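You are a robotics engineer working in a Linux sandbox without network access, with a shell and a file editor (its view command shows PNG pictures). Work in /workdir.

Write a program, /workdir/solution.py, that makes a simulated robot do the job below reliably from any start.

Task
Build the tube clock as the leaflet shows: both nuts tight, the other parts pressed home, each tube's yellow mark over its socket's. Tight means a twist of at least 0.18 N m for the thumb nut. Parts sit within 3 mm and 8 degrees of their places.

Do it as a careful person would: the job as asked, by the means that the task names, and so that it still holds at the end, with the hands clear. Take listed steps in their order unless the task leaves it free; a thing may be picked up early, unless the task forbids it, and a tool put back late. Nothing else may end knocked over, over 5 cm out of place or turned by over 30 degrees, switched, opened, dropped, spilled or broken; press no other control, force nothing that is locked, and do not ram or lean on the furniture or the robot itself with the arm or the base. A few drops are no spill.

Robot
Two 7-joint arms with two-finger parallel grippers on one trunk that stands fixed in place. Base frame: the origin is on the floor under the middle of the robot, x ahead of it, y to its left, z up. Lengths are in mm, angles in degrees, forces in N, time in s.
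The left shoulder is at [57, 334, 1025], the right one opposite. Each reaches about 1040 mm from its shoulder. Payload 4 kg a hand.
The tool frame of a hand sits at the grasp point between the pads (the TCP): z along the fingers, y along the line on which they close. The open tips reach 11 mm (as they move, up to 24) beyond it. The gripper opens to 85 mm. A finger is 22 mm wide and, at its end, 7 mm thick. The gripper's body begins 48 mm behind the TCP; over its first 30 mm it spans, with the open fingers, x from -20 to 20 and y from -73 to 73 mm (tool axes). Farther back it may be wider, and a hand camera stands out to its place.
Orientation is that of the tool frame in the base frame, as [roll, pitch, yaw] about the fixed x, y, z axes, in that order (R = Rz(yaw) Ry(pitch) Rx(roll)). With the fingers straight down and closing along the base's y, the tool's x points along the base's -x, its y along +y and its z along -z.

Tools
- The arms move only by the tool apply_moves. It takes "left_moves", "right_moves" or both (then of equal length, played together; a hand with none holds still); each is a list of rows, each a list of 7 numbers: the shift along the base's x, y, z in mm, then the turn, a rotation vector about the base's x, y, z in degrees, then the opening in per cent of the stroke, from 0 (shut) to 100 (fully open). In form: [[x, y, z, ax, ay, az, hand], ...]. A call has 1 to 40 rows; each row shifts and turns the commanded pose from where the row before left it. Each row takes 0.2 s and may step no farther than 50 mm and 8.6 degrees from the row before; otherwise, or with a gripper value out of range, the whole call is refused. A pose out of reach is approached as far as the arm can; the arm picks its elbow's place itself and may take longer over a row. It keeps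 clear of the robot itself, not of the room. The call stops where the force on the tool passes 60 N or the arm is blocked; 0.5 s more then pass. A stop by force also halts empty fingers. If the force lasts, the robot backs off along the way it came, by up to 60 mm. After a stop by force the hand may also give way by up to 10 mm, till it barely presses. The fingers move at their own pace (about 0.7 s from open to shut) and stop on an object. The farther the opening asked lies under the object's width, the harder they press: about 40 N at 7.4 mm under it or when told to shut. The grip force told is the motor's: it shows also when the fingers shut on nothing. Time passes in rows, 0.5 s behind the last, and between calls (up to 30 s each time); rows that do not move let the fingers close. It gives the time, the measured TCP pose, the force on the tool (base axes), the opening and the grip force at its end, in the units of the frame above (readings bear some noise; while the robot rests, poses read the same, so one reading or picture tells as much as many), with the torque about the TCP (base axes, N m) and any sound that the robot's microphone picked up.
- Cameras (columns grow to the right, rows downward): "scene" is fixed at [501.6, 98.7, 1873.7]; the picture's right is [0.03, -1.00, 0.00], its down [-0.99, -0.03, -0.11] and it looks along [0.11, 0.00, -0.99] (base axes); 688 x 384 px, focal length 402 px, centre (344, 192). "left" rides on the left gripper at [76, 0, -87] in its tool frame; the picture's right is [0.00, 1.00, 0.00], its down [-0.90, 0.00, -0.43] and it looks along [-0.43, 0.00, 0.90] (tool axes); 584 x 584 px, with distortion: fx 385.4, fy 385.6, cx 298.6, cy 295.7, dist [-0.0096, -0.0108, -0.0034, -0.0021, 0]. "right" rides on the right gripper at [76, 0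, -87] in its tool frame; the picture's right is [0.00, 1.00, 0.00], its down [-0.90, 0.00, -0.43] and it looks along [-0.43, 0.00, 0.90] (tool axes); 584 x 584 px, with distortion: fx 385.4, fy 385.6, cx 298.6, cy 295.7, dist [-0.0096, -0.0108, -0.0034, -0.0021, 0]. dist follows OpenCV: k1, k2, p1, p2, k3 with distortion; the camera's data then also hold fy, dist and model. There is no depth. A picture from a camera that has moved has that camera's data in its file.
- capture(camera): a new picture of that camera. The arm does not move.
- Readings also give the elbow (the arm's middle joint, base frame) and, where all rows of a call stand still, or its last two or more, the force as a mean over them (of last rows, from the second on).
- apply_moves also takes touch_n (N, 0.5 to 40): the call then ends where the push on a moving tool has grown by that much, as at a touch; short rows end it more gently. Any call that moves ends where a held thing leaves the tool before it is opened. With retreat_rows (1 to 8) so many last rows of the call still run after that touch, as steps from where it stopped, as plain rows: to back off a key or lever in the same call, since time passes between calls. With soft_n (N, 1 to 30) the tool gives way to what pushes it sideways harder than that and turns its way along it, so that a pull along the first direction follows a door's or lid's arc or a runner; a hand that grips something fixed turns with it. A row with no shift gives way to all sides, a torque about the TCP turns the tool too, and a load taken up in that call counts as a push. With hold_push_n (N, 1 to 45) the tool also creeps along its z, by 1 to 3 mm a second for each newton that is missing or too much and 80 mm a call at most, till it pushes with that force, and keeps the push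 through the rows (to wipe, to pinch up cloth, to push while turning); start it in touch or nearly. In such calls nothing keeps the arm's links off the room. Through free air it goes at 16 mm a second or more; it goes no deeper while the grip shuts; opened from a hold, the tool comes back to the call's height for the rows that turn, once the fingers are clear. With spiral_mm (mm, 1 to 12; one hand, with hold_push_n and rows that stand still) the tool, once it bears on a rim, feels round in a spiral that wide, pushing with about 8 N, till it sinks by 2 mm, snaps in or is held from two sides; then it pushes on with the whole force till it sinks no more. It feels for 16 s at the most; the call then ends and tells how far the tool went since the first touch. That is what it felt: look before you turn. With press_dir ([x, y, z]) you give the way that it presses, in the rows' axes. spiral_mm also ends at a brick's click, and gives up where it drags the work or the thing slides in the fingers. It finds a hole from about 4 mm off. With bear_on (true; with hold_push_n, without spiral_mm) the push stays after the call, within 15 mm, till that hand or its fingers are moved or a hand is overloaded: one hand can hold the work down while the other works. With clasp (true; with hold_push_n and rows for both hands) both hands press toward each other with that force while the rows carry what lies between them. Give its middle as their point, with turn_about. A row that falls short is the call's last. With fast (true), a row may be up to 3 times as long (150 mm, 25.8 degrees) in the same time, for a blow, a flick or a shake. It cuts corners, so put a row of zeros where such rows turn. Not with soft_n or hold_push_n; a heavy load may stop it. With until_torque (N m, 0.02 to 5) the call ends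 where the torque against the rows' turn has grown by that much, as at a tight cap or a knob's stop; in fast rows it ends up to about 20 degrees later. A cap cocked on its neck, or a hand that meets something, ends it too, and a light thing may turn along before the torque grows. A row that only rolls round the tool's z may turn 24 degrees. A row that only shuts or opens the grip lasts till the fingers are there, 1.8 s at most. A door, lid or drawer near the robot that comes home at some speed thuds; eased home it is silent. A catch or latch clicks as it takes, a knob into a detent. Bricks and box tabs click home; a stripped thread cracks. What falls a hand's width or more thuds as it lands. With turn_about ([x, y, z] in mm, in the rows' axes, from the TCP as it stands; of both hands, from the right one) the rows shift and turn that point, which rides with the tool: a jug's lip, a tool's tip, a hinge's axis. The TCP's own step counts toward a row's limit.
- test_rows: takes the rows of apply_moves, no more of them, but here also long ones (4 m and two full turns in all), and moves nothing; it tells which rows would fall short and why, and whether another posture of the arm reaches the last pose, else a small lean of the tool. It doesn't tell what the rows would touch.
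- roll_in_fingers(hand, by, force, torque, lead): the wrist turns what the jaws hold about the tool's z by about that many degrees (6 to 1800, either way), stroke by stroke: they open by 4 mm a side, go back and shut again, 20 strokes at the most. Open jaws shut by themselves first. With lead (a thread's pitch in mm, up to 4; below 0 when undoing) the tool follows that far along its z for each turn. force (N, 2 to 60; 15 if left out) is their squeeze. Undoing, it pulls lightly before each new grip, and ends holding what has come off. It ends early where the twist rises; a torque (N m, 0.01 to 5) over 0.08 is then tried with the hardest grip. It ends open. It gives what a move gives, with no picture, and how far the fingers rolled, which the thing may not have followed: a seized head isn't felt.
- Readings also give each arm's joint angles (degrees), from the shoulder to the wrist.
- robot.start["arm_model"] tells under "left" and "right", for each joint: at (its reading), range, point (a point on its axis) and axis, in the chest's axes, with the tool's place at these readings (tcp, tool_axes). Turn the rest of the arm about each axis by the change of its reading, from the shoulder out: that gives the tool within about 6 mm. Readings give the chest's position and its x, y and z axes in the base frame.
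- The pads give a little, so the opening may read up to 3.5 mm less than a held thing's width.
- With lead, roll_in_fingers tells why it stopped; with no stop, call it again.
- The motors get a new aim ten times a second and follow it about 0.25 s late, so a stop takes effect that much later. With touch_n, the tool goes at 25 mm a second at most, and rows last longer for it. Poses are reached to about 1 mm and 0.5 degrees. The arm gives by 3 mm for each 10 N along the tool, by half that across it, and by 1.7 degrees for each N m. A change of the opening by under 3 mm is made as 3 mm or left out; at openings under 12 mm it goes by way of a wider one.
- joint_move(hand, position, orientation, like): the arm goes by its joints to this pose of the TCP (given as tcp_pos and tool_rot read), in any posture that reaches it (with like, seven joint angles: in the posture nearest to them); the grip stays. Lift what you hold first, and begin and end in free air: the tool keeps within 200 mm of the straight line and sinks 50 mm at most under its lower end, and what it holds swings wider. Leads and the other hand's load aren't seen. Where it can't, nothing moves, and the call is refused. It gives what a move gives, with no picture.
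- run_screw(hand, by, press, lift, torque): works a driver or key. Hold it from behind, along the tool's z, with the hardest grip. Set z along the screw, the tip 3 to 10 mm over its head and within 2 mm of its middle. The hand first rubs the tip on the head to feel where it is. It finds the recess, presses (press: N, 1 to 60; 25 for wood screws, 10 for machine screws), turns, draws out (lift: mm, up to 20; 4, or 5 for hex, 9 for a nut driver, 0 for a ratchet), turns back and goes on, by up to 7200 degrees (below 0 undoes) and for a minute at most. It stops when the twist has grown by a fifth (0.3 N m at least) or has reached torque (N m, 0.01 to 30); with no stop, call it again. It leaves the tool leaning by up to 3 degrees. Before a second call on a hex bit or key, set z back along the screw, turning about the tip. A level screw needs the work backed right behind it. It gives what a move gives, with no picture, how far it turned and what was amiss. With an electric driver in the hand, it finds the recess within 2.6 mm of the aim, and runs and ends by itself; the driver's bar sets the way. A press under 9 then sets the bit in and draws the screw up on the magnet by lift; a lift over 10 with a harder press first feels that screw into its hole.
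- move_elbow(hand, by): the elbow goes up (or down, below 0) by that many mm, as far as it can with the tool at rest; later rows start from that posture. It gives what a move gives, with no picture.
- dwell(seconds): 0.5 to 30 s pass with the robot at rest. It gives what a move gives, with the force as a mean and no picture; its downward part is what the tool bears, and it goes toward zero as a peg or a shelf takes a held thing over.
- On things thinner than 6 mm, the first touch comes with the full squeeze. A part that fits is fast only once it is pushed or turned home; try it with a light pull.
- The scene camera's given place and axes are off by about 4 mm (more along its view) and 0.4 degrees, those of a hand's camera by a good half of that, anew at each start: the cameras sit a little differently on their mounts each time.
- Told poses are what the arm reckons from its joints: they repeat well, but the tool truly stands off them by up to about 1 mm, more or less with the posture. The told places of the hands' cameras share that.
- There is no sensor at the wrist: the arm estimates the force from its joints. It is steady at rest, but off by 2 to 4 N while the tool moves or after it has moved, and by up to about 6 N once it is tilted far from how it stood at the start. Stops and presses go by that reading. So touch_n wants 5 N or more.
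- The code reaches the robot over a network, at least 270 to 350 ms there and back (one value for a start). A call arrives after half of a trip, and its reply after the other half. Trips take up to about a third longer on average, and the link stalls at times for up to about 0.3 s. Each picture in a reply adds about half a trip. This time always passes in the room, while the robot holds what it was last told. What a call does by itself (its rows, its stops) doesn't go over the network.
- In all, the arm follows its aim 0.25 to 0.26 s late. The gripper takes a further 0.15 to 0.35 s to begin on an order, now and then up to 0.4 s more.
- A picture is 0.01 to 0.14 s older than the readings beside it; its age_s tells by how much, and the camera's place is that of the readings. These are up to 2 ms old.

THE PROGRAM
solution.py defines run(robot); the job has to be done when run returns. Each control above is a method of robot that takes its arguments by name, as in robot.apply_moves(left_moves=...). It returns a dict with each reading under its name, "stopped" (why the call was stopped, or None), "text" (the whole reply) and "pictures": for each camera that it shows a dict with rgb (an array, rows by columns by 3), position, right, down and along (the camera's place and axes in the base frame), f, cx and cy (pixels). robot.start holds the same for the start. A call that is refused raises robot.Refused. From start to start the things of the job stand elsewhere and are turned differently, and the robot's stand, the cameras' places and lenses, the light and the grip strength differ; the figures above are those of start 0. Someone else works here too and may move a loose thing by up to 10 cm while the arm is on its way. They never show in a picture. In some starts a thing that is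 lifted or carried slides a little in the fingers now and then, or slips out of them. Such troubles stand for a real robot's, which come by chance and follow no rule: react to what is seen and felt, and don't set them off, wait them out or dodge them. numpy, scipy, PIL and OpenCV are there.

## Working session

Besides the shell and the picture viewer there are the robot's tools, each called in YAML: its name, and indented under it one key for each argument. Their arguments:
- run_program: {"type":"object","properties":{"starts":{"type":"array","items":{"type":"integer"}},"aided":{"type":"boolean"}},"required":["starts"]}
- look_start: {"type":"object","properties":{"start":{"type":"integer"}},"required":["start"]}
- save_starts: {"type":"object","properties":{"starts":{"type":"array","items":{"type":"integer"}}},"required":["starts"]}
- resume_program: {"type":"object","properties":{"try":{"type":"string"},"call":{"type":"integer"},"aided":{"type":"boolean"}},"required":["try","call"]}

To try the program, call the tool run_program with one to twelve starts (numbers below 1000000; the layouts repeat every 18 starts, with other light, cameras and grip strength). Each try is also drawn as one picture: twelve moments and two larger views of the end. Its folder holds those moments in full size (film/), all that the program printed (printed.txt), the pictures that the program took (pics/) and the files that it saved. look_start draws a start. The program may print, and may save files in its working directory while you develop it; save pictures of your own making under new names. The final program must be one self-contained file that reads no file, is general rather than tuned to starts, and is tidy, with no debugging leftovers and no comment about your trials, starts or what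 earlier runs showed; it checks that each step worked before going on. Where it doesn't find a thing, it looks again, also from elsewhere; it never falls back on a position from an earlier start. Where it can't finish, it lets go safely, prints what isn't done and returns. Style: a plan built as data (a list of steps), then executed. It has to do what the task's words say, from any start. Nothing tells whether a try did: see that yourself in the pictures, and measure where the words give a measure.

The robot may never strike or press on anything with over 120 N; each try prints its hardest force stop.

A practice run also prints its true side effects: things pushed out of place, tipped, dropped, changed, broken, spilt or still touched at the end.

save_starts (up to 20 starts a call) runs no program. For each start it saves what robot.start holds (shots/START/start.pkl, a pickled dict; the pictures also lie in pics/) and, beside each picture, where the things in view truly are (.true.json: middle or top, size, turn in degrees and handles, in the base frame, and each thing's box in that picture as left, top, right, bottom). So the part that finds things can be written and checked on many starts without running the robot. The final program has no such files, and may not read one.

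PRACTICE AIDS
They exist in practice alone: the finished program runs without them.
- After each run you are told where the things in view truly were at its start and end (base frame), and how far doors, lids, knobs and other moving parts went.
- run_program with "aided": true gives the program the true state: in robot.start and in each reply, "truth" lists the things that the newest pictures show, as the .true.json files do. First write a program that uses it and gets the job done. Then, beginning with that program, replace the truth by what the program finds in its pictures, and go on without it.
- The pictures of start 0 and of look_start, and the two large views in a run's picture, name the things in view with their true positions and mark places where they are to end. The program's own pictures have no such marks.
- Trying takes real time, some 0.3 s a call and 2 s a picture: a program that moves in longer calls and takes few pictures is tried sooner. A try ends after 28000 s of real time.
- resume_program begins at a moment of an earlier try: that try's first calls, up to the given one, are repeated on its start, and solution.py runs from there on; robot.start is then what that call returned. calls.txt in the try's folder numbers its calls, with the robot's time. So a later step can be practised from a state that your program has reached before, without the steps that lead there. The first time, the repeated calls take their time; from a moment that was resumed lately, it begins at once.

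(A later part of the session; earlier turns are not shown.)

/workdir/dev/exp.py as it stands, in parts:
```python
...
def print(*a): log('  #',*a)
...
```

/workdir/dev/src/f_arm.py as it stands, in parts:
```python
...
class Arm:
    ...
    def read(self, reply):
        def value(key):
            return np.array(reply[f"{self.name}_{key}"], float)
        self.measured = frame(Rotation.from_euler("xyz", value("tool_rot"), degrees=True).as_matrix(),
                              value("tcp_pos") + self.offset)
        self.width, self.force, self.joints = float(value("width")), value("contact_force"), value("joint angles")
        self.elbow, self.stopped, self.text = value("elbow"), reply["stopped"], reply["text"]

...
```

```bash
cd /workdir; cat dev/src/h_plan.py; cat dev/exp.py
```

```text
# ---------------------------------------------------------------- room for the hand

GAPE, RELEASE, GAPE_PRICES = 16.0, 7.0, {16.0: 0.0, 10.0: 0.4, 6.0: 1.4}


def hand_boxes(width):
    """The middles and half sizes of boxes that enclose the hand at this opening; the first six are the fingers."""
    tip, y = tip_depth(width), width / 2
    one_side = np.array([[(-11, y, tip - 38), (11, y + 7, tip)], [(-6.5, y + 7, tip - 42), (6.5, y + 13.3, tip - 6.5)],
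                         [(-14, y + 1, tip - 58), (14, y + 15, tip - 39)], [(-14, y + 15, tip - 58), (14, y + 34, tip - 44)],
                         [(-20, 5, -90), (20, 58 + 0.19 * width, tip - 57)]])
    rest = [[(-20, -20, -100), (20, 20, -47)], [(-38, -42, -150), (38, 42, -97)], [(36, -14, -124), (99, 14, -84)],
            [(-58, -17, -125), (-30, 17, -86)], [(0, -48, -184), (84, 48, -132)], [(-46, -46, -350), (46, 46, -150)]]
    boxes = np.vstack([np.stack([one_side, one_side * (1, -1, 1)], 1).reshape(-1, 2, 3), rest])
    return boxes.mean(1), np.abs(boxes[:, 1] - boxes[:, 0]) / 2


def skin(middle, half, spacing):
    """Points all over a box."""
    points = lattice(*(np.linspace(-1, 1, int(np.ceil(2 * h / spacing)) + 1) for h in half))
    return middle + half * points[np.abs(points).max(1) == 1]


@functools.lru_cache(None)
def hand_points(width):
    """Points on the fingers, and on the rest of the hand."""
    boxes = list(zip(*hand_boxes(width)))
    return np.vstack([skin(*b, 4.5) for b in boxes[:4]] + [skin(*b, 7) for b in boxes[4:6]]), \
        np.vstack([skin(*b, 15 if b[0][2] > -130 else 25) for b in boxes[6:]])


def hands_apart(first, first_width, seconds, second_width):
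    """The least gap between a hand at one pose and a hand at each of several others."""
    (a, half_a), (b, half_b) = hand_boxes(first_width), hand_boxes(second_width)
    relative = inv(first) @ seconds
    R, p = relative[:, :3, :3], relative[:, :3, 3]
    b_in_a, a_in_b = R @ b.T + p[..., None], R.transpose(0, 2, 1) @ (a.T - p[..., None])
    wide_b, wide_a = np.abs(R) @ half_b.T, np.abs(R).transpose(0, 2, 1) @ half_a.T
    gaps = np.full((len(seconds), len(a), len(b)), -np.inf)
    for k in range(3):
        np.maximum(gaps, np.abs(b_in_a[:, k, None] - a[:, k, None]) - wide_b[:, k, None] - half_a[:, k, None], out=gaps)
        np.maximum(gaps, np.abs(a_in_b[:, k, :, None] - b[:, k]) - wide_a[:, k, :, None] - half_b[:, k], out=gaps)
    gaps[:, 6:] -= 4
    gaps[:, :, 6:] -= 4
    return gaps.reshape(len(seconds), -1).min(1)


class Room:
    """The free space over the bench, from the heights of the known things and the likely heights of the rest."""

    def __init__(self, known, clutter):
        self.maps, self.widened = {"known": known, "all": np.maximum(known, clutter)}, {}

    def headroom(self, poses, points, margin, which="all"):
        """For each pose, how far its points stay above all that lies within the margin of them."""
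        if (margin, which) not in self.widened:
            disc = np.hypot(*np.mgrid[-15:16, -15:16]) * CELL <= margin
            self.widened[margin, which] = cv2.dilate(self.maps[which].astype(np.float32), disc.astype(np.uint8))
        onto_map = np.diag([1 / CELL, 1 / CELL, 1, 1]) @ shift(*-BENCH[:, 0]) @ poses
        points = np.c_[points, np.ones(len(points))].T.astype(np.float32)
        row, column, z = onto_map[:, :3].transpose(1, 0, 2).astype(np.float32) @ points
        return (z - cv2.remap(self.widened[margin, which], column, row, cv2.INTER_NEAREST, borderValue=0)).min(1)

    def crowding(self, poses, shut, opened):
        """What speaks against a hand that opens and shuts at these poses: 0 with ample room, inf if it would hit."""
        (fingers, body), tips = hand_points(round(opened)), hand_points(round(shut))[0]
        fingers = np.vstack([fingers, tips[tips[:, 2] > 5]])
        cost = np.zeros(len(poses))
        for which, points, margin, height, price in (
                ("known", fingers, 0, 0.8, np.inf), ("known", body, 7, 4, np.inf), ("known", fingers, 2, 0.8, 3),
                ("all", fingers, 2, 0.8, 4), ("all", body, 7, 4, 4), ("all", fingers, 4.5, 0.8, 0.8),
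                ("all", fingers, 9, 0.8, 0.3), ("all", body, 16, 12, 0.6)):
            left = np.flatnonzero(np.isfinite(cost))
            if len(left):
                cost[left[self.headroom(poses[left], points, margin, which) < height]] += price
        return cost


# ---------------------------------------------------------------- ways to hold a part

ROUND, STANDING = ("nut", "knob", "lamp"), (*MODULES, "nut", "knob")
ALL_ROUND = range(0, 360, 15)


def grips(kind):
    """Where pads can hold a kind: turns about its z, width, half length and z span of the faces, aims and bites."""
    if kind in MODULES:
        _, length, width, _ = MODULES[kind]
        return [(turns, 2 * across, along, (0, 10), [5], np.arange(-2.5, 8))
                for turns, across, along in (((0, 180), width, length), ((90, 270), length, width))]
    return {"plate": [((0, 180), 48, 30, (0, 4), [2], (4, 6, 8, 10))],
            "nut": [(ALL_ROUND, 25.6, 0, (5, 15), [10], (0, 2, 4, 6, 7.5))],
            "knob": [(ALL_ROUND, 21, 0, (0, 15.5), [8], (-1.5, 0.5, 2.5, 4, 5.5, 8))],
            "lamp": [(ALL_ROUND, 11.2, 0, (8, 50), [24, 32, 40], (3.5, 10))],
            "tube": [(ALL_ROUND, 20.2, 0, (8, 19), [9, 13.5, 18], (3.5, 6, 8)),
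                     (ALL_ROUND, 18, 0, (19, 59), [34, 41, 48], (3.5, 6, 8, 12)),
                     ((0, 180), 6, 5, (1, 8), [-5, -7], (3, 6)), ((90, 270), 11, 3, (1, 8), [-5, -7], (3, 6))]}[kind]


def grip_flaw(kind, tool, width, half, span):
    """What speaks against a hold whose pads close along the part's y: little of the faces held, or off centre."""
    def on_pad(xs, zs):
        faces = lattice(xs, [0], zs)
        x, _, z = put(inv(tool), faces).T
        return faces, np.minimum(11 - np.abs(x), 18.75 - np.abs(z - tip_depth(width) + 18.75))
    on_peg = kind == "tube" and span[0] < 8
    if kind == "tube" and width < 20 and on_pad((-10, 0, 10) if on_peg else [0], np.arange(8, 19.1))[1].max() > -1.9:
        return np.inf
    faces, inside = on_pad(np.arange(-half, half + 0.1), np.arange(span[0] + 0.5, span[1]))
    held = np.clip(inside / (2 if half else 5), 0, 1)
    enough = held.sum() / (np.diff(span)[0] * min(15, 2 * half) if half else min(0.75 * np.diff(span)[0], 18))
    if enough < 0.3:
        return np.inf
    return 3 * max(1 - enough, 0) + 0.12 * abs(held @ faces[:, 0] / held.sum()) + 1.5 * on_peg


class Holds:
    """The ways to hold a kind of part: the tool's poses in its frame, with the widths and what speaks against them."""

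    def __init__(self, kind):
        hull, table, family = Solid(SHAPES[kind].corners, "", False), [], 0
        for turns, width, half, span, aims, bites in grips(kind):
            fingers, body = hand_points(round(width))
            behind = np.vstack([fingers[fingers[:, 2] < tip_depth(width) - 40], body])
            for lean, aim, bite in itertools.product(ALL_ROUND, aims, bites):
                tool = shift(z=aim) @ turn("y", 180 + lean) @ shift(z=bite - tip_depth(width))
                flaw, family = grip_flaw(kind, tool, width, half, span), family + 1
                if np.isfinite(flaw) and hull.distance(put(tool, behind)).min() > 2:
                    low = put(tool, np.vstack([*hand_points(round(width + GAPE)), fingers]))[:, 2].min()
                    table += [(turn("z", spin) @ tool, width, flaw, family, low) for spin in turns]
        self.tools, self.widths, self.flaws, self.families, self.lows = map(np.array, zip(*table))


HOLDS = functools.lru_cache(None)(Holds)


def tilt(poses):
    """How far the tool is from pointing straight down, in degrees."""
    return np.degrees(np.arccos(np.clip(-poses[..., 2, 2], -1, 1)))


def reach_cost(arm, room, poses, widths, gape, steepest):
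    """What speaks against working at these poses with the fingers that much wider than the widths."""
    cost = np.where(tilt(poses) > steepest, np.inf, arm.strain(poses) + (tilt(poses) / 35) ** 2)
    for width in np.unique(widths):
        some = np.flatnonzero(np.isfinite(cost) & (widths == width))
        cost[some] += room.crowding(poses[some], width, width + gape)
    return cost


def levelled(kind, T):
    """The pose of a round part, turned a little about its axis so that one of its holds closes level."""
    if kind not in (*ROUND, "tube") or abs(T[2, 2]) > 0.995:
        return T
    return T @ turn("z", (np.degrees(np.arctan2(T[2, 1], T[2, 0])) + 7.5) % 15 - 7.5)


def best(costs, count):
    order = np.argsort(costs)[:count]
    return order[np.isfinite(costs[order])]


Pick = collections.namedtuple("Pick", "cost arm hold tool gape")


class Route:
    """The cheapest way for a part to its seat: straight there, from hand to hand, or set down and taken anew."""

    HAND_OVER, SET_DOWN = 4.0, 4.5

    def __init__(self, arms, kind, goal, room):
        self.arms, self.kind, self.goal, self.room, self.holds = arms, kind, goal, room, HOLDS(kind)
        holds, self.seats = self.holds, {}
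        for arm in arms:
            costs = self.seating(arm, goal @ holds.tools, holds.widths)
            if kind in ROUND:
                costs = np.array(ndimage.minimum(costs, holds.families, holds.families))
            self.seats[arm] = costs
        standing = self.standing(holds.tools, holds.lows - 0.8) + holds.flaws
        self.anew, self.next_arm, self.next_hold = min(
            ((standing + self.seats[arm]).min() + self.SET_DOWN, k, (standing + self.seats[arm]).argmin())
            for k, arm in enumerate(arms))
        self.onward = {arm: np.minimum(self.seats[arm] + holds.flaws, standing + self.anew) for arm in arms}

    def other(self, arm):
        return self.arms[1 - self.arms.index(arm)]

    def seating(self, arm, poses, widths):
        cost = reach_cost(arm, self.room, poses, widths, RELEASE, 4 if self.kind == "nut" else 48)
        if self.kind == "tube":
            eyes = unit((poses[:, :3, :3] @ MOUNT[:3, 3] + poses[:, :3, 3] - self.goal[:3, 3]) @ self.goal[:3, :2])
            cost += 3 * np.clip(eyes[:, 1] + 0.55, 0, 0.7)
        return cost

    def standing(self, tools, lows):
        return np.where((lows > 0) & (tilt(tools) < 50) & (self.kind in STANDING), (tilt(tools) / 45) ** 2, np.inf)

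    def seat_now(self, arm, tool, width):
        """The cost of seating the part from this hold, and its turn about its own z in the seat."""
        spins = np.array([turn("z", spin) for spin in (range(0, 360, 10) if self.kind in ROUND else [0])])
        costs = self.seating(arm, self.goal @ spins @ tool, np.full(len(spins), width))
        return costs.min(), spins[costs.argmin()]

    def passing(self, tool, width, some):
        """What speaks against passing the part from this hold to each of some holds of the table."""
        tools, widths = self.holds.tools[some], self.holds.widths[some]
        facing = -tools[:, :3, 2] @ tool[:3, 2]
        apart = np.where(facing > -0.35, 99.0, 0.0)
        for other in np.unique(widths):
            for gape in (0, GAPE):
                left = np.flatnonzero((widths == other) & (apart > 1.5))
                if len(left):
                    apart[left] = np.minimum(apart[left], hands_apart(tool, width + gape, tools[left], other + gape))
        cost = self.HAND_OVER + 0.3 * np.clip(8 - apart, 0, None) + 4 * np.clip(-facing, 0, None)
        return np.where(apart > 1.5, cost, np.inf)

    def hand_over(self, arm, tool, width, twice=False):
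        """The cost from here on if the other hand takes the part, and the hold in which it does."""
        holds, onward = self.holds, self.onward[self.other(arm)]
        some = np.flatnonzero(holds.flaws < 0.6)[::7] if twice else best(onward, 400)
        costs = self.passing(tool, width, some) + (holds.flaws[some] if twice else onward[some])
        if twice:
            some, costs = some[best(costs, 60)], costs[best(costs, 60)]
            costs += [self.hand_over(self.other(arm), holds.tools[k], holds.widths[k])[0] for k in some]
        return (costs.min(), some[costs.argmin()]) if len(some) else (np.inf, None)

    def next_move(self, arm, tool, width):
        """What to do with a part in this hold, and the detail of it."""
        low = put(tool, np.vstack(hand_points(round(width))))[:, 2].min()
        moves = [("seat", *self.seat_now(arm, tool, width)), ("pass", *self.hand_over(arm, tool, width)),
                 ("stand", self.standing(tool, low + 1) + self.anew, None)]
        if np.isinf([cost for _, cost, _ in moves]).all():
            moves = [("pass", *self.hand_over(arm, tool, width, True))]
        move, cost, detail = min(moves, key=lambda move: move[1])
        if np.isinf(cost):
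            raise Trouble(f"there is no way to seat the {self.kind} from this hold")
        return move, detail

    def pick(self, T, room, favoured=None):
        """The best way to take the part from the pose T. A favoured tool pose is kept if it can be."""
        holds, poses, found = self.holds, levelled(self.kind, T) @ self.holds.tools, (np.inf, None, None)
        extra = 6 * np.abs(poses[:, 2, 1]) * (self.kind in (*ROUND, "tube"))
        if favoured is not None:
            extra += 0.5 * np.linalg.norm(poses[:, :3, :3] - favoured[:3, :3], axis=(1, 2))
        gapes = {arm: np.array([reach_cost(arm, room, poses, holds.widths, gape, 62) + price
                                for gape, price in GAPE_PRICES.items()]) for arm in self.arms}
        costs = {arm: gapes[arm].min(0) + extra for arm in self.arms}
        for arm in self.arms:
            k = (costs[arm] + self.onward[arm]).argmin()
            found = min(found, (costs[arm][k] + self.onward[arm][k], arm, k), key=lambda way: way[0])
        for twice, count in ((False, 60), (True, 4)):
            for arm in self.arms:
                for k in best(costs[arm] + holds.flaws, count):
                    cost = costs[arm][k] + holds.flaws[k]
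                    if cost + self.HAND_OVER * (1 + twice) < found[0]:
                        cost += self.hand_over(arm, holds.tools[k], holds.widths[k], twice)[0]
                        found = min(found, (cost, arm, k), key=lambda way: way[0])
        cost, arm, k = found
        return Pick(cost, arm, k, poses[k], list(GAPE_PRICES)[gapes[arm][:, k].argmin()]) if arm else Pick(*found, None, 0)


def meeting(giver, taker, kind, tools, widths, room):
    """Where the part is to be as it passes between these two holds: low down, and easy for both arms."""
    across = unit(tools[0][:3, 2] - tools[1][:3, 2])
    square = frame(axes_zy((0, -giver.side, 0), UP) @ axes_zy(across, (0.37, 0.53, 0.76)).T) @ shift(*-SHAPES[kind].centre)
    slants, places = lattice((-25, 0, 25), (-20, 0, 20), ALL_ROUND), lattice((570, 640), (-150, -50, 50), (870, 910, 960, 1020))
    turns = np.array([turn("z", a) @ turn("x", b) @ turn("y", c) @ square for a, b, c in slants])
    poses = (np.array([shift(*place) for place in places])[:, None] @ turns).reshape(-1, 4, 4)
    cost = np.add.outer(places[:, 2] / 150, np.abs(slants[:, :2]).sum(1) / 150).ravel()
    for arm, tool in zip((giver, taker), tools):
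        cost += arm.strain(poses @ tool, 2) + arm.strain(poses @ tool @ shift(z=-60), 2)
        cost += np.abs(arm.posture(poses @ tool)[0][:, 6] - arm.joints[6]) / 900
    for k in best(cost, 2000):
        if all(room.headroom((poses[k] @ tool @ shift(z=back))[None], np.vstack(hand_points(round(width + GAPE))), 24)[0] > 20
               for tool, width in zip(tools, widths) for back in (0, -60)):
            return poses[k]
    raise Trouble("the hands can't meet")

exec(open('/workdir/dev/lib.py').read())
import traceback,builtins,shutil
LOG=open('log.txt','a')
def log(*a): builtins.print(*a,file=LOG,flush=True)
def print(*a): log('  #',*a)
def down(yaw=0,tilt=0): return downward(yaw,tilt)
class Spy:
    """logs every call"""
    def __init__(s,robot,n=0): s.robot=robot; s.start=robot.start; s.Refused=robot.Refused; s.n=n; s.truth=robot.start.get('truth'); s.last=robot.start; s.mute=False
    def __getattr__(s,name):
        def f(**k):
            s.n+=1
            try: r=getattr(s.robot,name)(**k)
            except s.Refused as e: log(s.n,name,'REFUSED',e); raise
            if name=='capture':
                s.truth=r.get('truth'); h=k['camera']; s.shot=s.n
                pickle.dump({'pic':r['pictures'][h],'hand':h,'truth':s.truth,'w':s.last.get(h+'_width')},open('c%03d.pkl'%s.n,'wb')); return r
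            if name=='test_rows': log(s.n,'test',r['text'][:300]); return r
            s.last=r; h=k.get('hand') or ('left' if 'left_moves' in k else 'right')
            o={a:b for a,b in k.items() if not a.endswith('_moves') and a not in('hand','like','orientation','position')}
            log(s.n,name[:5],h[0],*(['%s=%s'%(a,np.round(b,2).tolist()) for a,b in o.items()]),r[h+'_tcp_pos'],'F',r[h+'_contact_force'],*(['M',r[h+'_torque']] if o else []),'w',r[h+'_width'],round(r[h+'_gripper_force']),'J',np.round(r[h+'_joint angles']).astype(int).tolist()[2:],'t',round(r['t']))
            for l in r['text'].split('\n'):
                if l and not l.startswith(('left_','right_','t:','chest','right joints','left joints')): log('    >',l.replace("; the commanded pose now lies on the row's line, as far along as the tool got",'').replace('the force on the tool changed by as much as was asked','TOUCH')[:260])
            return r
        return f
def save(name,v,items,**k):
    try: cv2.imwrite(name+'.png',overlay(v,items,**k))
    except Exception as e: log('nosave',e)
def wrap(cls,name):
    def deco(g):
        f=getattr(cls,name); setattr(cls,name,lambda self,*a,**k: g(f,self,*a,**k))
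    return deco
SPY=[None]
def truth_of(kind,T):
    c=middle(kind,T); ts=[t for t in SPY[0].truth or [] if kind in t['name']]
    if not ts: return ''
    t=min(ts,key=lambda t:np.linalg.norm(t['centre']-c)); return 'err %s tilt %s/%.0f'%((c-t['centre']).round(1),t['tilt'],angle(T[:3,2],UP))
@wrap(Job,'see_grasp')
def _(f,job,arm,view,*a,**k):
    g=arm.grasp; r=f(job,arm,view,*a,**k); T=view.tool@arm.grasp
    log('  grasp',SPY[0].shot,gap(g,arm.grasp).round(1),np.round(r,2),truth_of(arm.part.kind,T)); save('o%03dg'%SPY[0].shot,view,[(arm.part.shape,T)],size=380,pad=30); return r
@wrap(Job,'see_base')
def _(f,job,arm,view,*a,**k):
    g=job.world.base; r=f(job,arm,view,*a,**k)
    log('  base',SPY[0].shot,gap(g,job.world.base).round(1),np.round(r,2),job.world.base[:3,3].round(1)); save('o%03db'%SPY[0].shot,view,[(BASE,job.world.base)],box=(0,0,584,584),s=1.5); return r
@wrap(World,'locate')
def _(f,w,thing,views,radius):
    g=thing.pose; t=time.time(); T,s=f(w,thing,views,radius)
    log('  locate',SPY[0].shot,thing.kind,radius,gap(g,T).round(1),round(s,2),truth_of(thing.kind,T),'%.0fs'%(time.time()-t)); save('o%03dl'%SPY[0].shot,views[-1],[(thing.shape,T)],size=380,pad=30); return T,s
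@wrap(Route,'pick')
def _(f,r,*a,**k):
    t=time.time(); p=f(r,*a,**k); log('  pick',round(p.cost,1),*([p.arm.name,'tilt %.0f'%tilt(p.tool),'w',r.holds.widths[p.hold],'gape',p.gape,'flaw %.1f'%r.holds.flaws[p.hold]] if p.arm else []),'%.0fs'%(time.time()-t)); return p
@wrap(Route,'next_move')
def _(f,r,*a,**k):
    m=f(r,*a,**k); log('  move',m[0]); return m
def dump(job,tag):
    w=job.world
    st=dict(arms=[{k:(v if k!='part' else v and (v.kind,v.pose)) for k,v in a.__dict__.items() if k!='robot'} for a in job.arms],
            world={k:v for k,v in w.__dict__.items() if k not in('bench','loose','seated')},bench=w.bench.__dict__|{'mat':w.bench.mat.points},
            loose=[(t.kind,t.pose,t.sureness) for t in w.loose],seated={s.name:v for s,v in w.seated.items()},n=SPY[0].n,t=SPY[0].last['t'],start=SPY[0].start)
    pickle.dump(st,open('s%03d.pk'%SPY[0].n,'wb')); log('== state',SPY[0].n,tag)
    d='/workdir/states'; os.makedirs(d,exist_ok=True); shutil.copy('s%03d.pk'%SPY[0].n,d+'/%s.pk'%key(SPY[0].last))
def key(r): return '%.1f_%.0f_%.0f'%(r['t'],r['left_tcp_pos'][0]*10,r['right_tcp_pos'][0]*10)
def restore(st,robot):
    job=Job.__new__(Job); job.robot=robot; job.arms=[]; w=job.world=World(); w.__dict__.update(st['world'])
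    for d in st['arms']:
        a=Arm.__new__(Arm); a.__dict__.update(d); a.robot=robot; a.part=a.part and Thing(*a.part); job.arms.append(a)
    w.bench=Bench.__new__(Bench); w.bench.__dict__.update(st['bench']); w.bench.mat=Solid(st['bench']['mat'],'mat')
    w.loose=[Thing(*t) for t in st['loose']]; w.seated={s:st['seated'][s.name] for s in PLAN if s.name in st['seated']}
    return job
def begin(robot):
    if robot.start['t']==0:
        SPY[0]=Spy(robot); pickle.dump(robot.start,open('start.pkl','wb')); job=Job(SPY[0]); job.survey(); return job
    me=np.array(key(robot.start).split('_'),float); f=min(glob.glob('/workdir/states/*.pk'),key=lambda f:(np.abs(np.array(os.path.basename(f)[:-3].split('_'),float)-me)@(1,.3,.3),-os.path.getmtime(f))); log('resume',f,me)
    st=pickle.load(open(f,'rb')); SPY[0]=Spy(robot,st['n']); return restore(st,SPY[0])
```

```bash
cd /workdir; ls runs | tail -8; ls runs/015_start14 | head -50 | tr '\n' ' '; bash dev/brief.sh 015 'state 188' 'state 226'; cat dev/brief.sh; cat dev/show.py; ls pics | head -80 | tr '\n' ' '
```

```text
011_start32
011_start33
011_start34
011_start35
012_start14
013_start14
014_start14
015_start14
c073.pkl c075.pkl c080.pkl c082.pkl c084.pkl c087.pkl c090.pkl c092.pkl c094.pkl c099.pkl c101.pkl c103.pkl c105.pkl c107.pkl c109.pkl c112.pkl c115.pkl c118.pkl c121.pkl c126.pkl c128.pkl c135.pkl c137.pkl c142.pkl c144.pkl c146.pkl c148.pkl c150.pkl c152.pkl c154.pkl c156.pkl c159.pkl c162.pkl c164.pkl c169.pkl c171.pkl c173.pkl c175.pkl c177.pkl c179.pkl c181.pkl c183.pkl c185.pkl c188.pkl c190.pkl c192.pkl c197.pkl c199.pkl c201.pkl c204.pkl == state 188 knob 1
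  pick 0.8 right tilt 15 w 21 gape 16.0 flaw 0.4 0s
  pick 1.2 right tilt 15 w 21 gape 16.0 flaw 0.8 0s
  locate 190 knob 8 [ 0.1 -0.4  0.9 -0.5 -0.2 10.4] 1.06 err [ 0.1 -0.5  1.9] tilt 0/1 0s
  pick 0.8 right tilt 14 w 21 gape 16.0 flaw 0.4 0s
  locate 192 knob 8 [0.  0.1 0.  0.5 0.  0.2] 1.03 err [ 0.1 -0.4  1.9] tilt 0/0 0s
  pick 0.8 right tilt 15 w 21 gape 16.0 flaw 0.4 0s
194 apply r touch_n=8 [563.3, -414.2, 788.8] F [0.9, -0.6, -0.6] M [0.13, 0.07, 0.23] w 36.5 0 J [-28, 90, 8, 47, 93] t 834
  grasp 197 [-0.  -0.   0.9 -0.1  0.5 -0. ] 0.96 err [0.  0.1 0.7] tilt 0/0
  move seat
  grasp 199 [ 0.1 -0.   0.1  0.1  0.3  0. ] 0.68 err [ 0.5 -0.5  1. ] tilt 1/0
  base 199 [ 1.9  1.7  4.1 -0.3 -0.  -0.1] 0.78 [666.4   1.9 767.7]
  grasp 201 [ 0.2 -0.  -0.3  0.   0.   0. ] 0.68 err [-0.1 -0.2  0.4] tilt 1/0
  base 201 [ 0.1 -0.1 -0.1 -0.1 -0.1  0. ] 0.79 [666.5   1.8 767.6]
202 apply r touch_n=7 [688.3, 35.0, 863.8] F [0.4, -0.4, 0.3] M [-0.05, -0.04, 0.2] w 21.8 27 J [15, 37, -1, 73, -58] t 850
    > stopped in row 16 (right hand): TOUCH
  # touch [-0.12 -0.27 -6.81 -0.35  0.13 -0.06]
203 apply r hold_push_n=30 press_dir=[0, 0, -1] [691.6, 34.7, 852.4] F [-2.2, -3.3, 22.6] M [-0.28, 0.15, 0.33] w 21.1 26 J [15, 39, -1, 70, -59] t 852
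  # pushed [-3.92 -0.07  4.51 -0.57  1.23 -0.04]
  grasp 204 [  1.3  -0.   -9.2  -0.1 -19.2  -0.1] 0.77 err [ 0.6 -0.1 -0.4] tilt 23/18
  base 204 [ 0.3 -0.2 -0.2 -0.  -0.   0. ] 0.76 [666.8   1.5 767.4]
  # seen [ -2.62  -0.66  -4.97  -8.68 -16.26  -0.15]
== state 207 knob 2
  pick 0.7 right tilt 0 w 21 gape 16.0 flaw 0.4 0s
  locate 209 knob 8 [-0.  -0.5 -0.6  0.2 -0.2 -6.4] 0.93 err [-0.1 -0.5  0.7] tilt 0/0 0s
  pick 0.8 right tilt 0 w 21 gape 16.0 flaw 0.4 0s
  locate 211 knob 8 [ 0.  -0.   0.2  0.  -0.  -0.7] 1.01 err [-0.  -0.5  0.9] tilt 0/0 0s
  pick 0.8 right tilt 0 w 21 gape 16.0 flaw 0.4 0s
213 apply r touch_n=8 [513.2, -367.0, 788.1] F [0.9, -0.3, -0.9] M [-0.01, 0.1, 0.24] w 37.1 0 J [-11, 104, 11, 37, 59] t 869
  grasp 216 [ 1.  -0.  -0.6  0.  -0.1  0. ] 0.98 err [ 0.6 -0.6  1.2] tilt 0/0
  move seat
  grasp 218 [-0.1  0.   0.   0.  -0.2 -0. ] 0.91 err [-0.2  0.   1.2] tilt 0/0
  base 218 [ 0.5 -0.5  0.7  0.  -0.1  0. ] 0.83 [667.3   1.  768.1]
  grasp 220 [-0.1 -0.   0.2  0.   0.1  0. ] 0.85 err [-0.3 -0.2  0.8] tilt 0/0
  base 220 [-0.1 -0.3 -0.3  0.1  0.1 -0. ] 0.86 [667.2   0.7 767.8]
221 apply r touch_n=7 [691.7, -30.4, 863.3] F [1.3, 0.6, 0.3] M [-0.02, 0.03, 0.24] w 22.1 26 J [-5, 28, 4, 86, 8] t 884
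    > stopped in row 14 (right hand): TOUCH
  # touch [ 0.53 -0.32 -6.33  0.   -0.05 -0.16]
222 apply r hold_push_n=30 press_dir=[0, 0, -1] [694.8, -27.0, 849.1] F [3.6, 1.9, 16.7] M [-0.01, 0.26, 0.17] w 21.8 26 J [-5, 30, 4, 82, 8] t 886
  # pushed [-2.95 -3.98  7.85 -0.57  0.77 -0.16]
  grasp 223 [-3.8  0.2  1.   0.1 -4.4 -0. ] 0.28 err [-4.2 -3.3 -7. ] tilt 67/4
  base 223 [ 0.5 -0.3 -0.1  0.   0.1 -0. ] 0.63 [667.7   0.4 767.7]
  # seen [ 0.58 -2.02  8.77  1.95 -2.84 -0.16]
# brief.sh RUN [from-pattern] [to-pattern]: log without plain moves
awk -v a="${2:-== state}" -v b="${3:-ZZZZ}" '$0~a{on=1} on&&$0~b{exit} on' runs/$1*/log.txt | grep -v -E '^[0-9]+ apply [lr] \[' | cut -c1-${W:-190}
import sys,glob,cv2,numpy as np,pickle,os
# show.py RUN cols size names...   (names: 031l, 040g, c045 ...)
R=glob.glob('/workdir/runs/'+sys.argv[1]+'*')[0]; cols=int(sys.argv[2]); S=int(sys.argv[3]); ims=[]
for n in sys.argv[4:]:
    for f in sorted(glob.glob(f'{R}/{n}.pkl' if n[0]=='c' else f'{R}/o{n}.png')):
        im=pickle.load(open(f,'rb'))['pic']['rgb'][:,:,::-1] if n[0]=='c' else cv2.imread(f)[::-1,::-1]
        im=cv2.resize(im,(S,S),interpolation=cv2.INTER_AREA if im.shape[0]>S else cv2.INTER_CUBIC); cv2.putText(im,os.path.basename(f)[:-4],(3,14),0,0.5,(0,255,255)); ims.append(im)
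M=np.zeros((-(-len(ims)//cols)*S,min(cols,len(ims))*S,3),np.uint8)
for k,i in enumerate(ims): M[k//cols*S:k//cols*S+S,k%cols*S:k%cols*S+S]=i
cv2.imwrite('/workdir/pics/a.png',M)
a.png b.png sc0.png sc1.png sc2.png 
```

```bash
cd /workdir; cat dev/lib.py; cat runs/015_start14/calls.txt | sed -n '1,6p;180,230p'; cat start0/pics/000_scene.true.json 2>/dev/null | head -c 600; ls start0 start0/pics
```

```text
import glob,pickle,sys,os,json,time
for _f in sorted(glob.glob('/workdir/dev/src/*.py')): exec(compile(open(_f).read(),_f,'exec'))
np.set_printoptions(suppress=True,precision=2,linewidth=170)
def loadviews(R):
    cams=pickle.load(open(R+'/cams.pk','rb')); V={}
    for n,T in cams.items():
        v=View(pickle.load(open(f'{R}/{n}.pkl','rb'))['pic'],T)
        v.free[340:,:180]=0; v.free[340:,410:]=0; v.free[530:]=0
        V[n]=v
    return V
def ortho(v,T,xr,yr,z,s=5,grid=10):
    X,Y=np.meshgrid(np.arange(xr[0],xr[1],1/s),np.arange(yr[1],yr[0],-1/s))
    im=cv2.remap(v.rgb,v.pixel(put(T,np.dstack([X,Y,X*0+z]))).astype(np.float32),None,cv2.INTER_CUBIC)[:,:,::-1].copy()
    im=(255*(im/255.)**0.7).astype(np.uint8)
    for x in range(int(np.ceil(xr[0]/grid))*grid,xr[1],grid):
        for y in range(int(np.ceil(yr[0]/grid))*grid,yr[1],grid):
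            cv2.drawMarker(im,(int((x-xr[0])*s),int((yr[1]-y)*s)),(255,0,255),0,5)
        cv2.putText(im,str(x),(int((x-xr[0])*s)-8,12),0,0.4,(0,255,255))
    for y in range(int(np.ceil(yr[0]/grid))*grid,yr[1],grid): cv2.putText(im,str(y),(0,int((yr[1]-y)*s)+4),0,0.4,(0,255,255))
    return im
def overlay(v,items,s=3,pad=12,box=None,gamma=0.7,sp=0.8,size=None):
    P=[]
    for sh,T in items:
        p,_=sh.outline(put(inv(T),v.eye),sp); P.append(v.pixel(put(T,p)))
    P=np.vstack(P)
    if box is None:
        lo=np.clip(P.min(0)-pad,0,560).astype(int); hi=np.clip(P.max(0)+pad,24,584).astype(int)
        if size: 
            c=(lo+hi)//2; h=max(hi-lo)//2; lo=c-h; hi=c+h; s=size/(2*h)
    else: lo,hi=np.array(box[:2]),np.array(box[2:])
    M=np.array([[s,0,-lo[0]*s],[0,s,-lo[1]*s]],float)
    im=cv2.warpAffine(v.rgb,M,tuple(np.rint((hi-lo)*s).astype(int)),flags=cv2.INTER_CUBIC)[:,:,::-1]
    im=(255*(im/255.)**gamma).astype(np.uint8)
    for q in (P-lo)*s: 
        x,y=int(round(q[0])),int(round(q[1]))
        if 0<=x<im.shape[1] and 0<=y<im.shape[0]: im[y,x]=(255,0,255)
    return im[::-1,::-1].copy()
def tile(ims,cols,name='/workdir/pics/a.png'):
    H=max(i.shape[0] for i in ims);W=max(i.shape[1] for i in ims);n=(len(ims)+cols-1)//cols
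    M=np.zeros((n*H,min(cols,len(ims))*W,3),np.uint8)
    for k,i in enumerate(ims): M[k//cols*H:k//cols*H+i.shape[0],k%cols*W:k%cols*W+i.shape[1]]=i
    cv2.imwrite(name,M)
from scipy.spatial import cKDTree
def anchor(sh,pts):
    """each outline point as a mix of two corners"""
    a,b=sh.edges[:,0],sh.edges[:,1]; d=b-a; L=(d*d).sum(1)
    t=np.clip(np.einsum('nek,ek->ne',pts[:,None]-a,d)/L,0,1)
    e=np.linalg.norm(a+t[...,None]*d-pts[:,None],axis=2).argmin(1)
    # corner indices within the owning solid
    own=np.concatenate([[k]*len(s.edges) for k,s in enumerate(sh.solids)]).astype(int); off=np.r_[0,np.cumsum([len(s.points) for s in sh.solids])]
    ia=np.array([off[own[k]]+np.linalg.norm(sh.solids[own[k]].points-a[k],axis=1).argmin() for k in e],int)
    ib=np.array([off[own[k]]+np.linalg.norm(sh.solids[own[k]].points-b[k],axis=1).argmin() for k in e],int)
    return ia,ib,t[np.arange(len(pts)),e][:,None]
def paramfit(build,par,free,obs,poses,pose_sig,view_sig=(.3,.3,.3,.05,.05,.05),reaches=(6,4,3,2,2,2),sp=1.5,verbose=True):
    """obs: list of (view, pose index). poses: list of 4x4. pose_sig: 6 sigmas (step prior)"""
    par=dict(par); poses=list(poses); nf=len(free); dv=np.zeros((len(obs),6)); T0=[v.T.copy() for v,_ in obs]; P0=list(poses)
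    for reach in reaches:
        sh=build(par); D=[(build({**par,k:par[k]+0.01}).corners-sh.corners)/0.01 for k in free]
        N=nf+6*len(poses)+6*len(obs); H=np.zeros((N,N)); g=np.zeros(N); rs=[]
        for n,(v,pi) in enumerate(obs):
            T=poses[pi]; p,al=sh.outline(put(inv(T),v.eye),sp)
            W,uv,nr,w=edge_matches(v,put(T,p),al@T[:3,:3].T,reach)
            if len(W)<5: continue
            ia,ib,t=anchor(sh,put(inv(T),W)); u0=v.pixel(W)
            G=np.stack([((v.pixel(W+0.01*e)-u0)*nr).sum(1)/0.01 for e in np.eye(3)],1)
            r=((uv-u0)*nr).sum(1); w=w/(1+(r/(0.25*reach))**2)**2/0.5**2/4; rs.append(r[w>0.1])
            J=np.zeros((len(W),N))
            for k,d in enumerate(D): J[:,k]=(G*((d[ia]*(1-t)+d[ib]*t)@T[:3,:3].T)).sum(1)
            o=nf+6*pi; J[:,o:o+3]=G; J[:,o+3:o+6]=np.radians(np.cross(W-T[:3,3],G))
            o=nf+6*len(poses)+6*n; J[:,o:o+3]=-G; J[:,o+3:o+6]=-np.radians(np.cross(W-v.eye,G))
            H+=J.T@(J*w[:,None]); g+=J.T@(w*r)
        sig=np.r_[np.full(nf,2.),np.tile(pose_sig,len(poses)),np.tile(view_sig,len(obs))]
        x0=np.r_[np.zeros(nf),np.concatenate([gap(a,b) for a,b in zip(P0,poses)]),dv.ravel()]
        C=np.linalg.inv(H+np.diag(sig**-2.)); x=C@(g-x0/sig**2)
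        for k,name in enumerate(free): par[name]+=x[k]
        poses=[nudged(T,x[nf+6*i:nf+6*i+6]) for i,T in enumerate(poses)]
        dv+=x[nf+6*len(poses):].reshape(-1,6)
        for (v,_),T,d in zip(obs,T0,dv): v.T=nudged(T,d)
    if verbose:
        print('med',np.median(np.abs(np.concatenate(rs))).round(3),' '.join('%s=%.2f(%.2f)'%(k,par[k],np.sqrt(C[i,i])) for i,k in enumerate(free)))
        for a,b in zip(P0,poses): print('  pose moved',gap(a,b))
    return par,poses
def loadrun(R):
    V={}
    for pre in 'LR':
        fs=sorted(glob.glob(f'{R}/{pre}[0-9]*.pkl')); pics=[pickle.load(open(f,'rb'))['pic'] for f in fs]
        if not fs: continue
        X,met=find_mount(pics,85.1); print(pre,gap(MOUNT,X),round(met,2))
        for f,p in zip(fs,pics):
            v=View(p); v.T=v.told@inv(MOUNT)@X; v.free[340:,:190]=0; v.free[340:,410:]=0; v.free[530:]=0; V[f[-7:-4]]=v
    return V
class Stub:
    def __init__(s,start): s.start=start
def survey_run(n):
    R=glob.glob(f'/workdir/runs/0[01][019]_start{n}')[0]
    rb=Stub(pickle.load(open(R+'/start.pkl','rb'))); arms={h:Arm(rb,h) for h in ('left','right')}
    P=[pickle.load(open(f,'rb')) for f in sorted(glob.glob(R+'/c*.pkl'))]
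    S,C=[],[]
    for h,a in arms.items():
        ps=[p for p in P if p['hand']==h]; k=8 if h=='left' else 6
        f=f'{R}/mount_{h}.npy'
        if not os.path.exists(f): np.save(f,find_mount([p['pic'] for p in ps[:k]],85.1)[0])
        a.mount=np.load(f)
        for i,p in enumerate(ps): (S if i<k else C).append((a,p))
    return arms,S,C,pickle.load(open(R+'/truth.pk','rb'))
def crop(v,c,half=22,size=220,gamma=.7,items=()):
    uv=v.pixel(np.array(c,float)); h=half*v.K[0,0]/np.linalg.norm(np.array(c)-v.eye); s=size/(2*h); lo=uv-h
    im=cv2.warpAffine(v.rgb,np.array([[s,0,-lo[0]*s],[0,s,-lo[1]*s]]),(size,size),flags=cv2.INTER_CUBIC)[:,:,::-1]
    im=(255*(im/255.)**gamma).astype(np.uint8)
    for sh,T in items:
        p,_=sh.outline(put(inv(T),v.eye),1.0)
        for q in np.rint((v.pixel(put(T,p))-lo)*s).astype(int):
            if 0<=q[0]<size and 0<=q[1]<size: im[q[1],q[0]]=(255,0,255)
    return im
def load_world(n):
    d,base,cl,loose=pickle.load(open(f'/tmp/world{n}.pk','rb')); w=World(); w.bench=Bench.__new__(Bench); w.bench.__dict__.update(d); w.bench.mat=Solid(d['mat'],'mat')
    w.base,w.clutter,w.loose=base,cl,[Thing(*t) for t in loose]; return w
1 5.4 s apply_moves
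2 10.8 s apply_moves
3 11.1 s capture
4 12.9 s apply_moves
5 13.3 s capture
6 15.1 s apply_moves
180 708.8 s roll_in_fingers
181 709.1 s capture
182 769.4 s roll_in_fingers
183 769.7 s capture
184 817.8 s roll_in_fingers
185 818.1 s capture
186 819.9 s apply_moves
187 822.1 s apply_moves
188 822.4 s capture
189 827.3 s apply_moves
190 827.6 s capture
191 830.4 s apply_moves
192 830.7 s capture
193 832.6 s apply_moves
194 834.4 s apply_moves
195 836.0 s apply_moves
196 837.7 s apply_moves
197 838.0 s capture
198 843.8 s apply_moves
199 844.1 s capture
200 845.7 s apply_moves
201 846.0 s capture
202 850.5 s apply_moves
203 852.5 s apply_moves
204 852.8 s capture
205 855.8 s apply_moves
206 858.0 s apply_moves
207 858.4 s capture
208 863.1 s apply_moves
209 863.4 s capture
210 865.2 s apply_moves
211 865.5 s capture
212 867.5 s apply_moves
213 869.3 s apply_moves
214 870.7 s apply_moves
215 872.3 s apply_moves
216 872.7 s capture
217 878.2 s apply_moves
218 878.5 s capture
219 880.3 s apply_moves
220 880.6 s capture
221 884.5 s apply_moves
222 886.5 s apply_moves
223 886.8 s capture
224 888.9 s apply_moves
225 890.9 s apply_moves
226 891.2 s capture
227 896.8 s apply_moves
228 899.4 s apply_moves
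229 899.7 s capture
230 902.4 s apply_moves
start0:
pics

start0/pics:
000_left.json
000_left.png
000_right.json
000_right.png
000_scene.json
000_scene.png
```

```bash
cd /workdir; python dev/show.py 015 3 500 c199 c201 c204 c218 c220 c223; cp pics/a.png pics/b.png; python dev/show.py 015 2 800 201b 220b
```

```text
(no output)
```

View /workdir/pics/b.png

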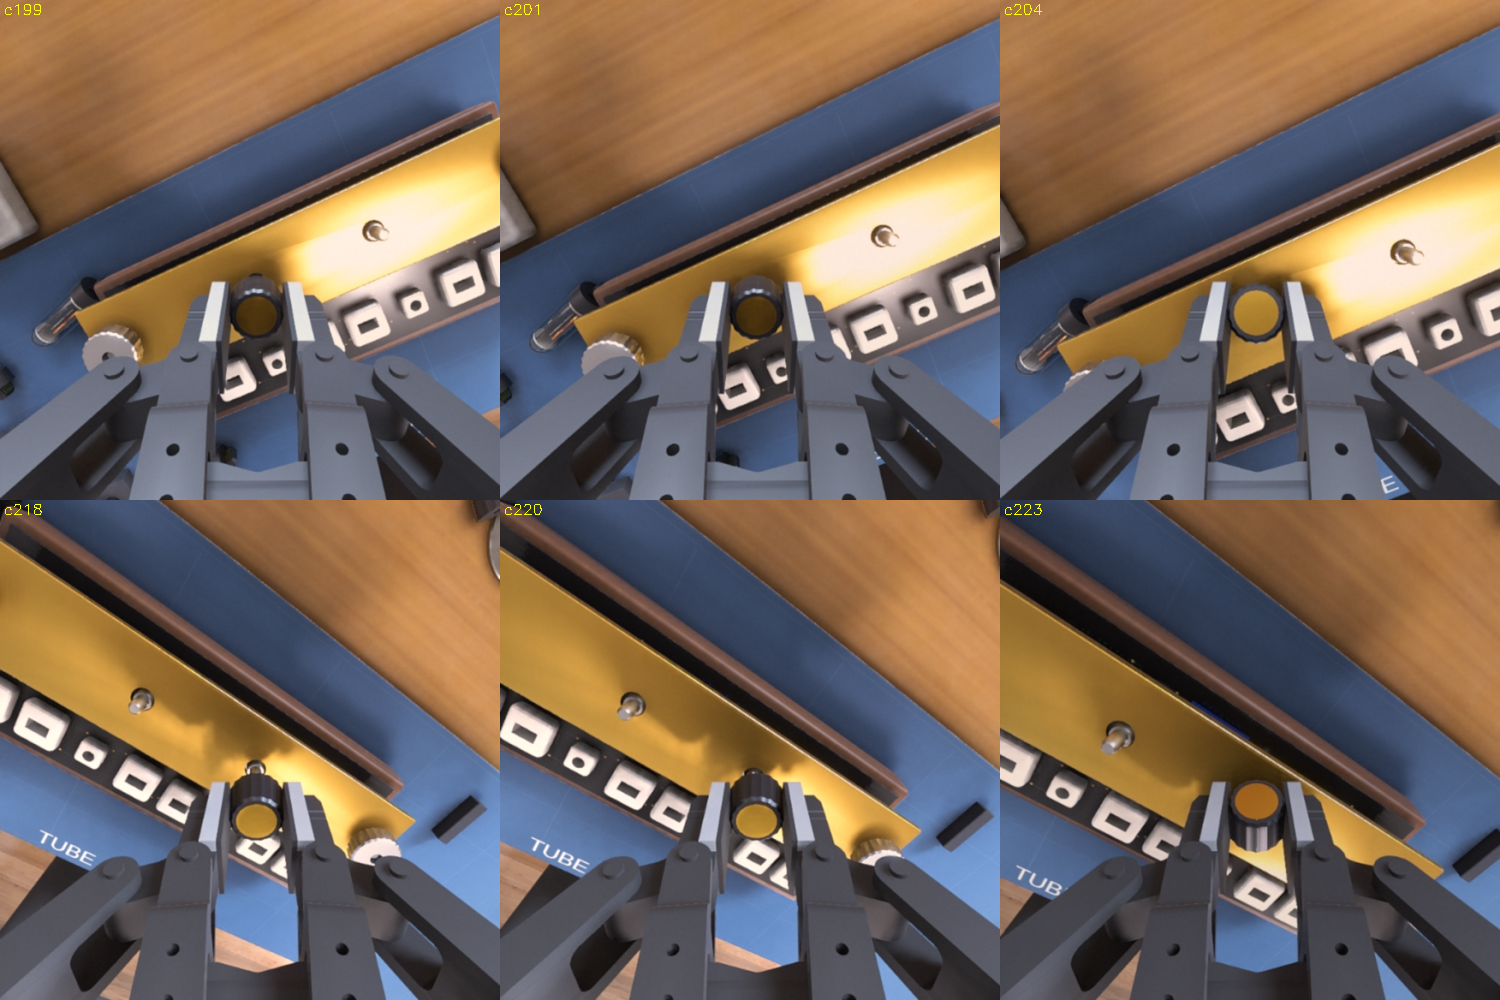

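View /workdir/pics/a.png

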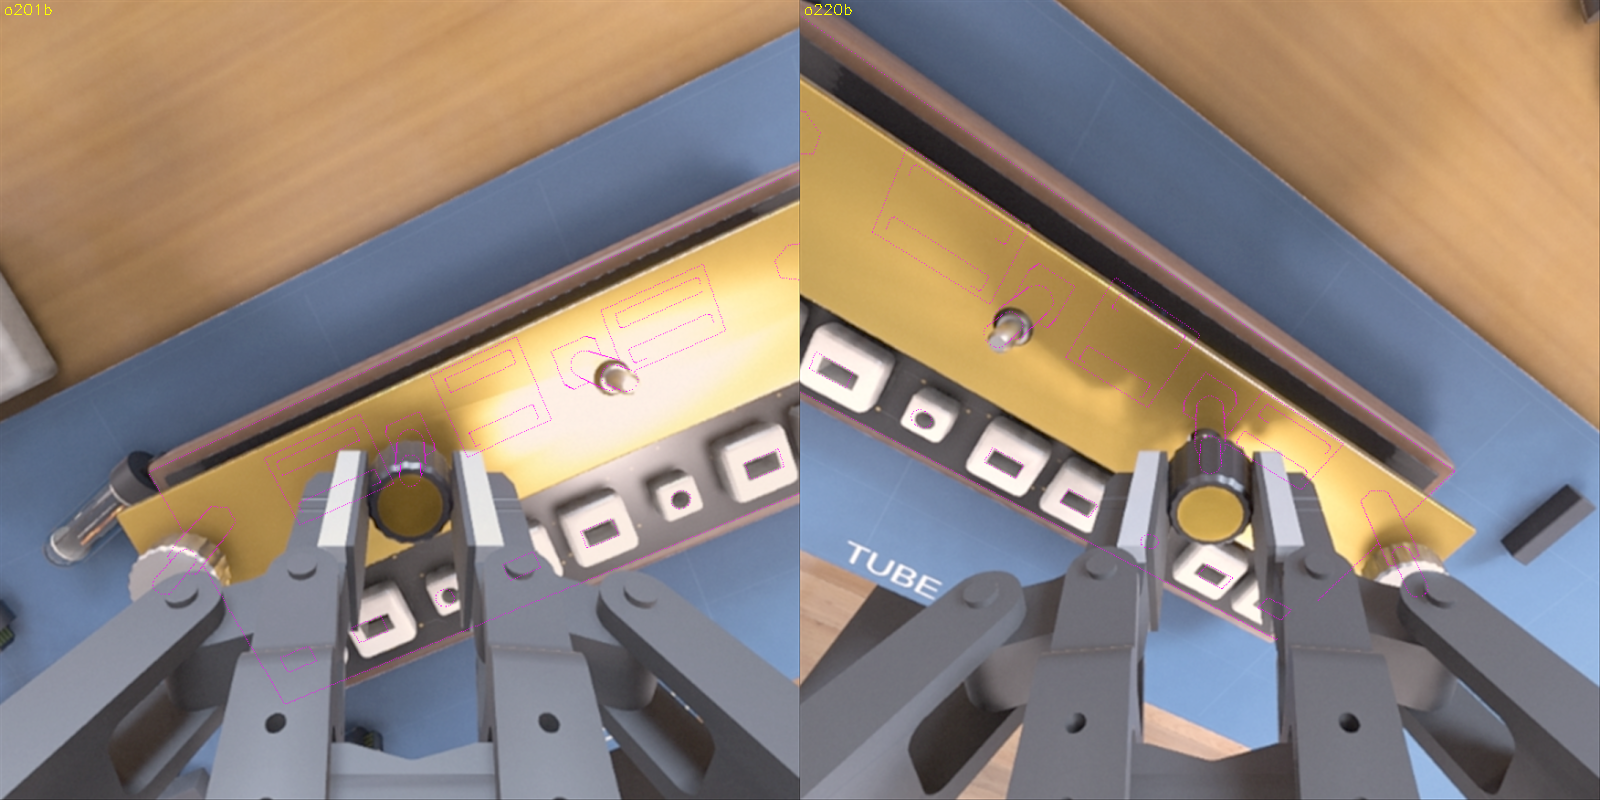

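```bash
cd /workdir; grep -h "  base " runs/013_start14/log.txt runs/015_start14/log.txt | cut -c1-100 | awk '{printf "%s:%s %s %s %s | ", $2,$(NF-3),$(NF-2),$(NF-1),$NF} END{print ""}'; python - <<'E'
exec(open('/workdir/dev/lib.py').read())
for n in (73,99,135,199,220,264):
    try: p=pickle.load(open('runs/015_start14/c%03d.pkl'%n,'rb'))
    except: continue
    print(n,[t for t in p['truth'] if 'base' in t['name']])
print([ (t['name'],t['centre'],t['size']) for t in p['truth']])
E
ls runs/013_start14/c*.pkl | wc -l; ls runs/015_start14/s*.pk
```

```text
41:0.68 [663.4 -0. 763.4] | 43:0.76 [663. 0.1 763.3] | 46:0.76 [663.3 -0.1 763.4] | 61:0.65 [663.7 -0.3 763.9] | 63:0.66 [663.5 -0.2 763.6] | 65:0.64 [663.5 -0.4 763.5] | 68:0.61 [663.8 -0.2 763.9] | 82:0.51 [663.9 -0.1 764.6] | 84:0.5 [664.1 -0.1 764.9] | 87:[664.4 0.2 765. ] | 101:0.91 [663.1 -0.3 762.6] | 103:0.91 [663.1 -0.7 762.3] | 105:0.93 [663.3 -0.4 762.5] | 107:0.91 [663.1 -0.2 762.7] | 109:0.93 [663. -0.5 762.6] | 112:0.84 [663.3 -0.7 763.2] | 144:0.75 [663.9 -0. 762.6] | 146:0.77 [664. 0. 762.8] | 171:0.94 [664.3 0. 763.6] | 173:0.95 [664.3 0.2 763.7] | 175:0.95 [664.5 0.2 763.7] | 199:0.78 [666.4 1.9 767.7] | 201:0.79 [666.5 1.8 767.6] | 204:0.76 [666.8 1.5 767.4] | 218:0.83 [667.3 1. 768.1] | 220:0.86 [667.2 0.7 767.8] | 223:0.63 [667.7 0.4 767.7] | 238:0.75 [663.8 0.9 763.6] | 240:0.91 [664. 1. 763.2] | 243:0.92 [663.6 0.5 763.8] | 263:0.86 [663.8 0.5 763.3] | 265:0.93 [663.2 0.9 762.4] | 268:0.92 [663.7 1. 762.6] | 294:0.6 [663.3 -0.5 764.3] | 296:0.57 [664. -0.6 764.1] | 298:0.63 [663.9 -0.6 764.1] | 300:0.61 [664.4 -0.7 764.1] | 303:[664.4 -0.6 764. ] | 
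73 []
99 []
135 []
199 [{'name': 'clock base', 'centre': [663.0, 1.0, 799.0], 'size': [256.0, 116.0, 75.0], 'yaw': -90.0, 'tilt': 0, 'foot_top_z': [762.0, 837.0]}]
220 [{'name': 'clock base', 'centre': [663.0, 1.0, 799.0], 'size': [256.0, 116.0, 75.0], 'yaw': -90.0, 'tilt': 0, 'foot_top_z': [762.0, 837.0]}]
[('cover plate', [690.0, 1.0, 822.0], [244.0, 48.0, 5.0]), ('driver module', [690.0, 63.0, 802.0], [34.0, 24.0, 15.0]), ('power module', [689.0, -63.0, 805.0], [32.0, 20.0, 22.0]), ('thumb nut', [690.0, 108.0, 832.0], [26.0, 26.0, 15.0]), ('setting knob', [866.0, -60.0, 762.0], [22.0, 22.0, 17.0]), ('colon lamp', [562.0, 214.0, 793.0], [12.0, 12.0, 54.0]), ('thumb nut', [689.0, -108.0, 832.0], [26.0, 26.0, 15.0]), ('setting knob', [693.0, -30.0, 853.0], [22.0, 22.0, 17.0]), ('colon lamp', [632.0, 214.0, 793.0], [12.0, 12.0, 54.0]), ('number tube', [710.0, 163.0, 772.0], [21.0, 21.0, 70.0]), ('number tube', [730.0, 317.0, 772.0], [21.0, 21.0, 70.0]), ('number tube', [557.0, 143.0, 772.0], [21.0, 21.0, 70.0]), ('number tube', [598.0, 323.0, 772.0], [21.0, 21.0, 70.0]), ('number tube', [710.0, 241.0, 772.0], [21.0, 21.0, 70.0]), ('number tube', [583.0, 369.0, 782.0], [21.0, 21.0, 70.0]), ('clock base', [663.0, 1.0, 799.0], [256.0, 116.0, 75.0])]
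32
runs/015_start14/s071.pk
runs/015_start14/s090.pk
runs/015_start14/s115.pk
runs/015_start14/s159.pk
runs/015_start14/s188.pk
runs/015_start14/s207.pk
runs/015_start14/s226.pk
runs/015_start14/s246.pk
runs/015_start14/s271.pk
```

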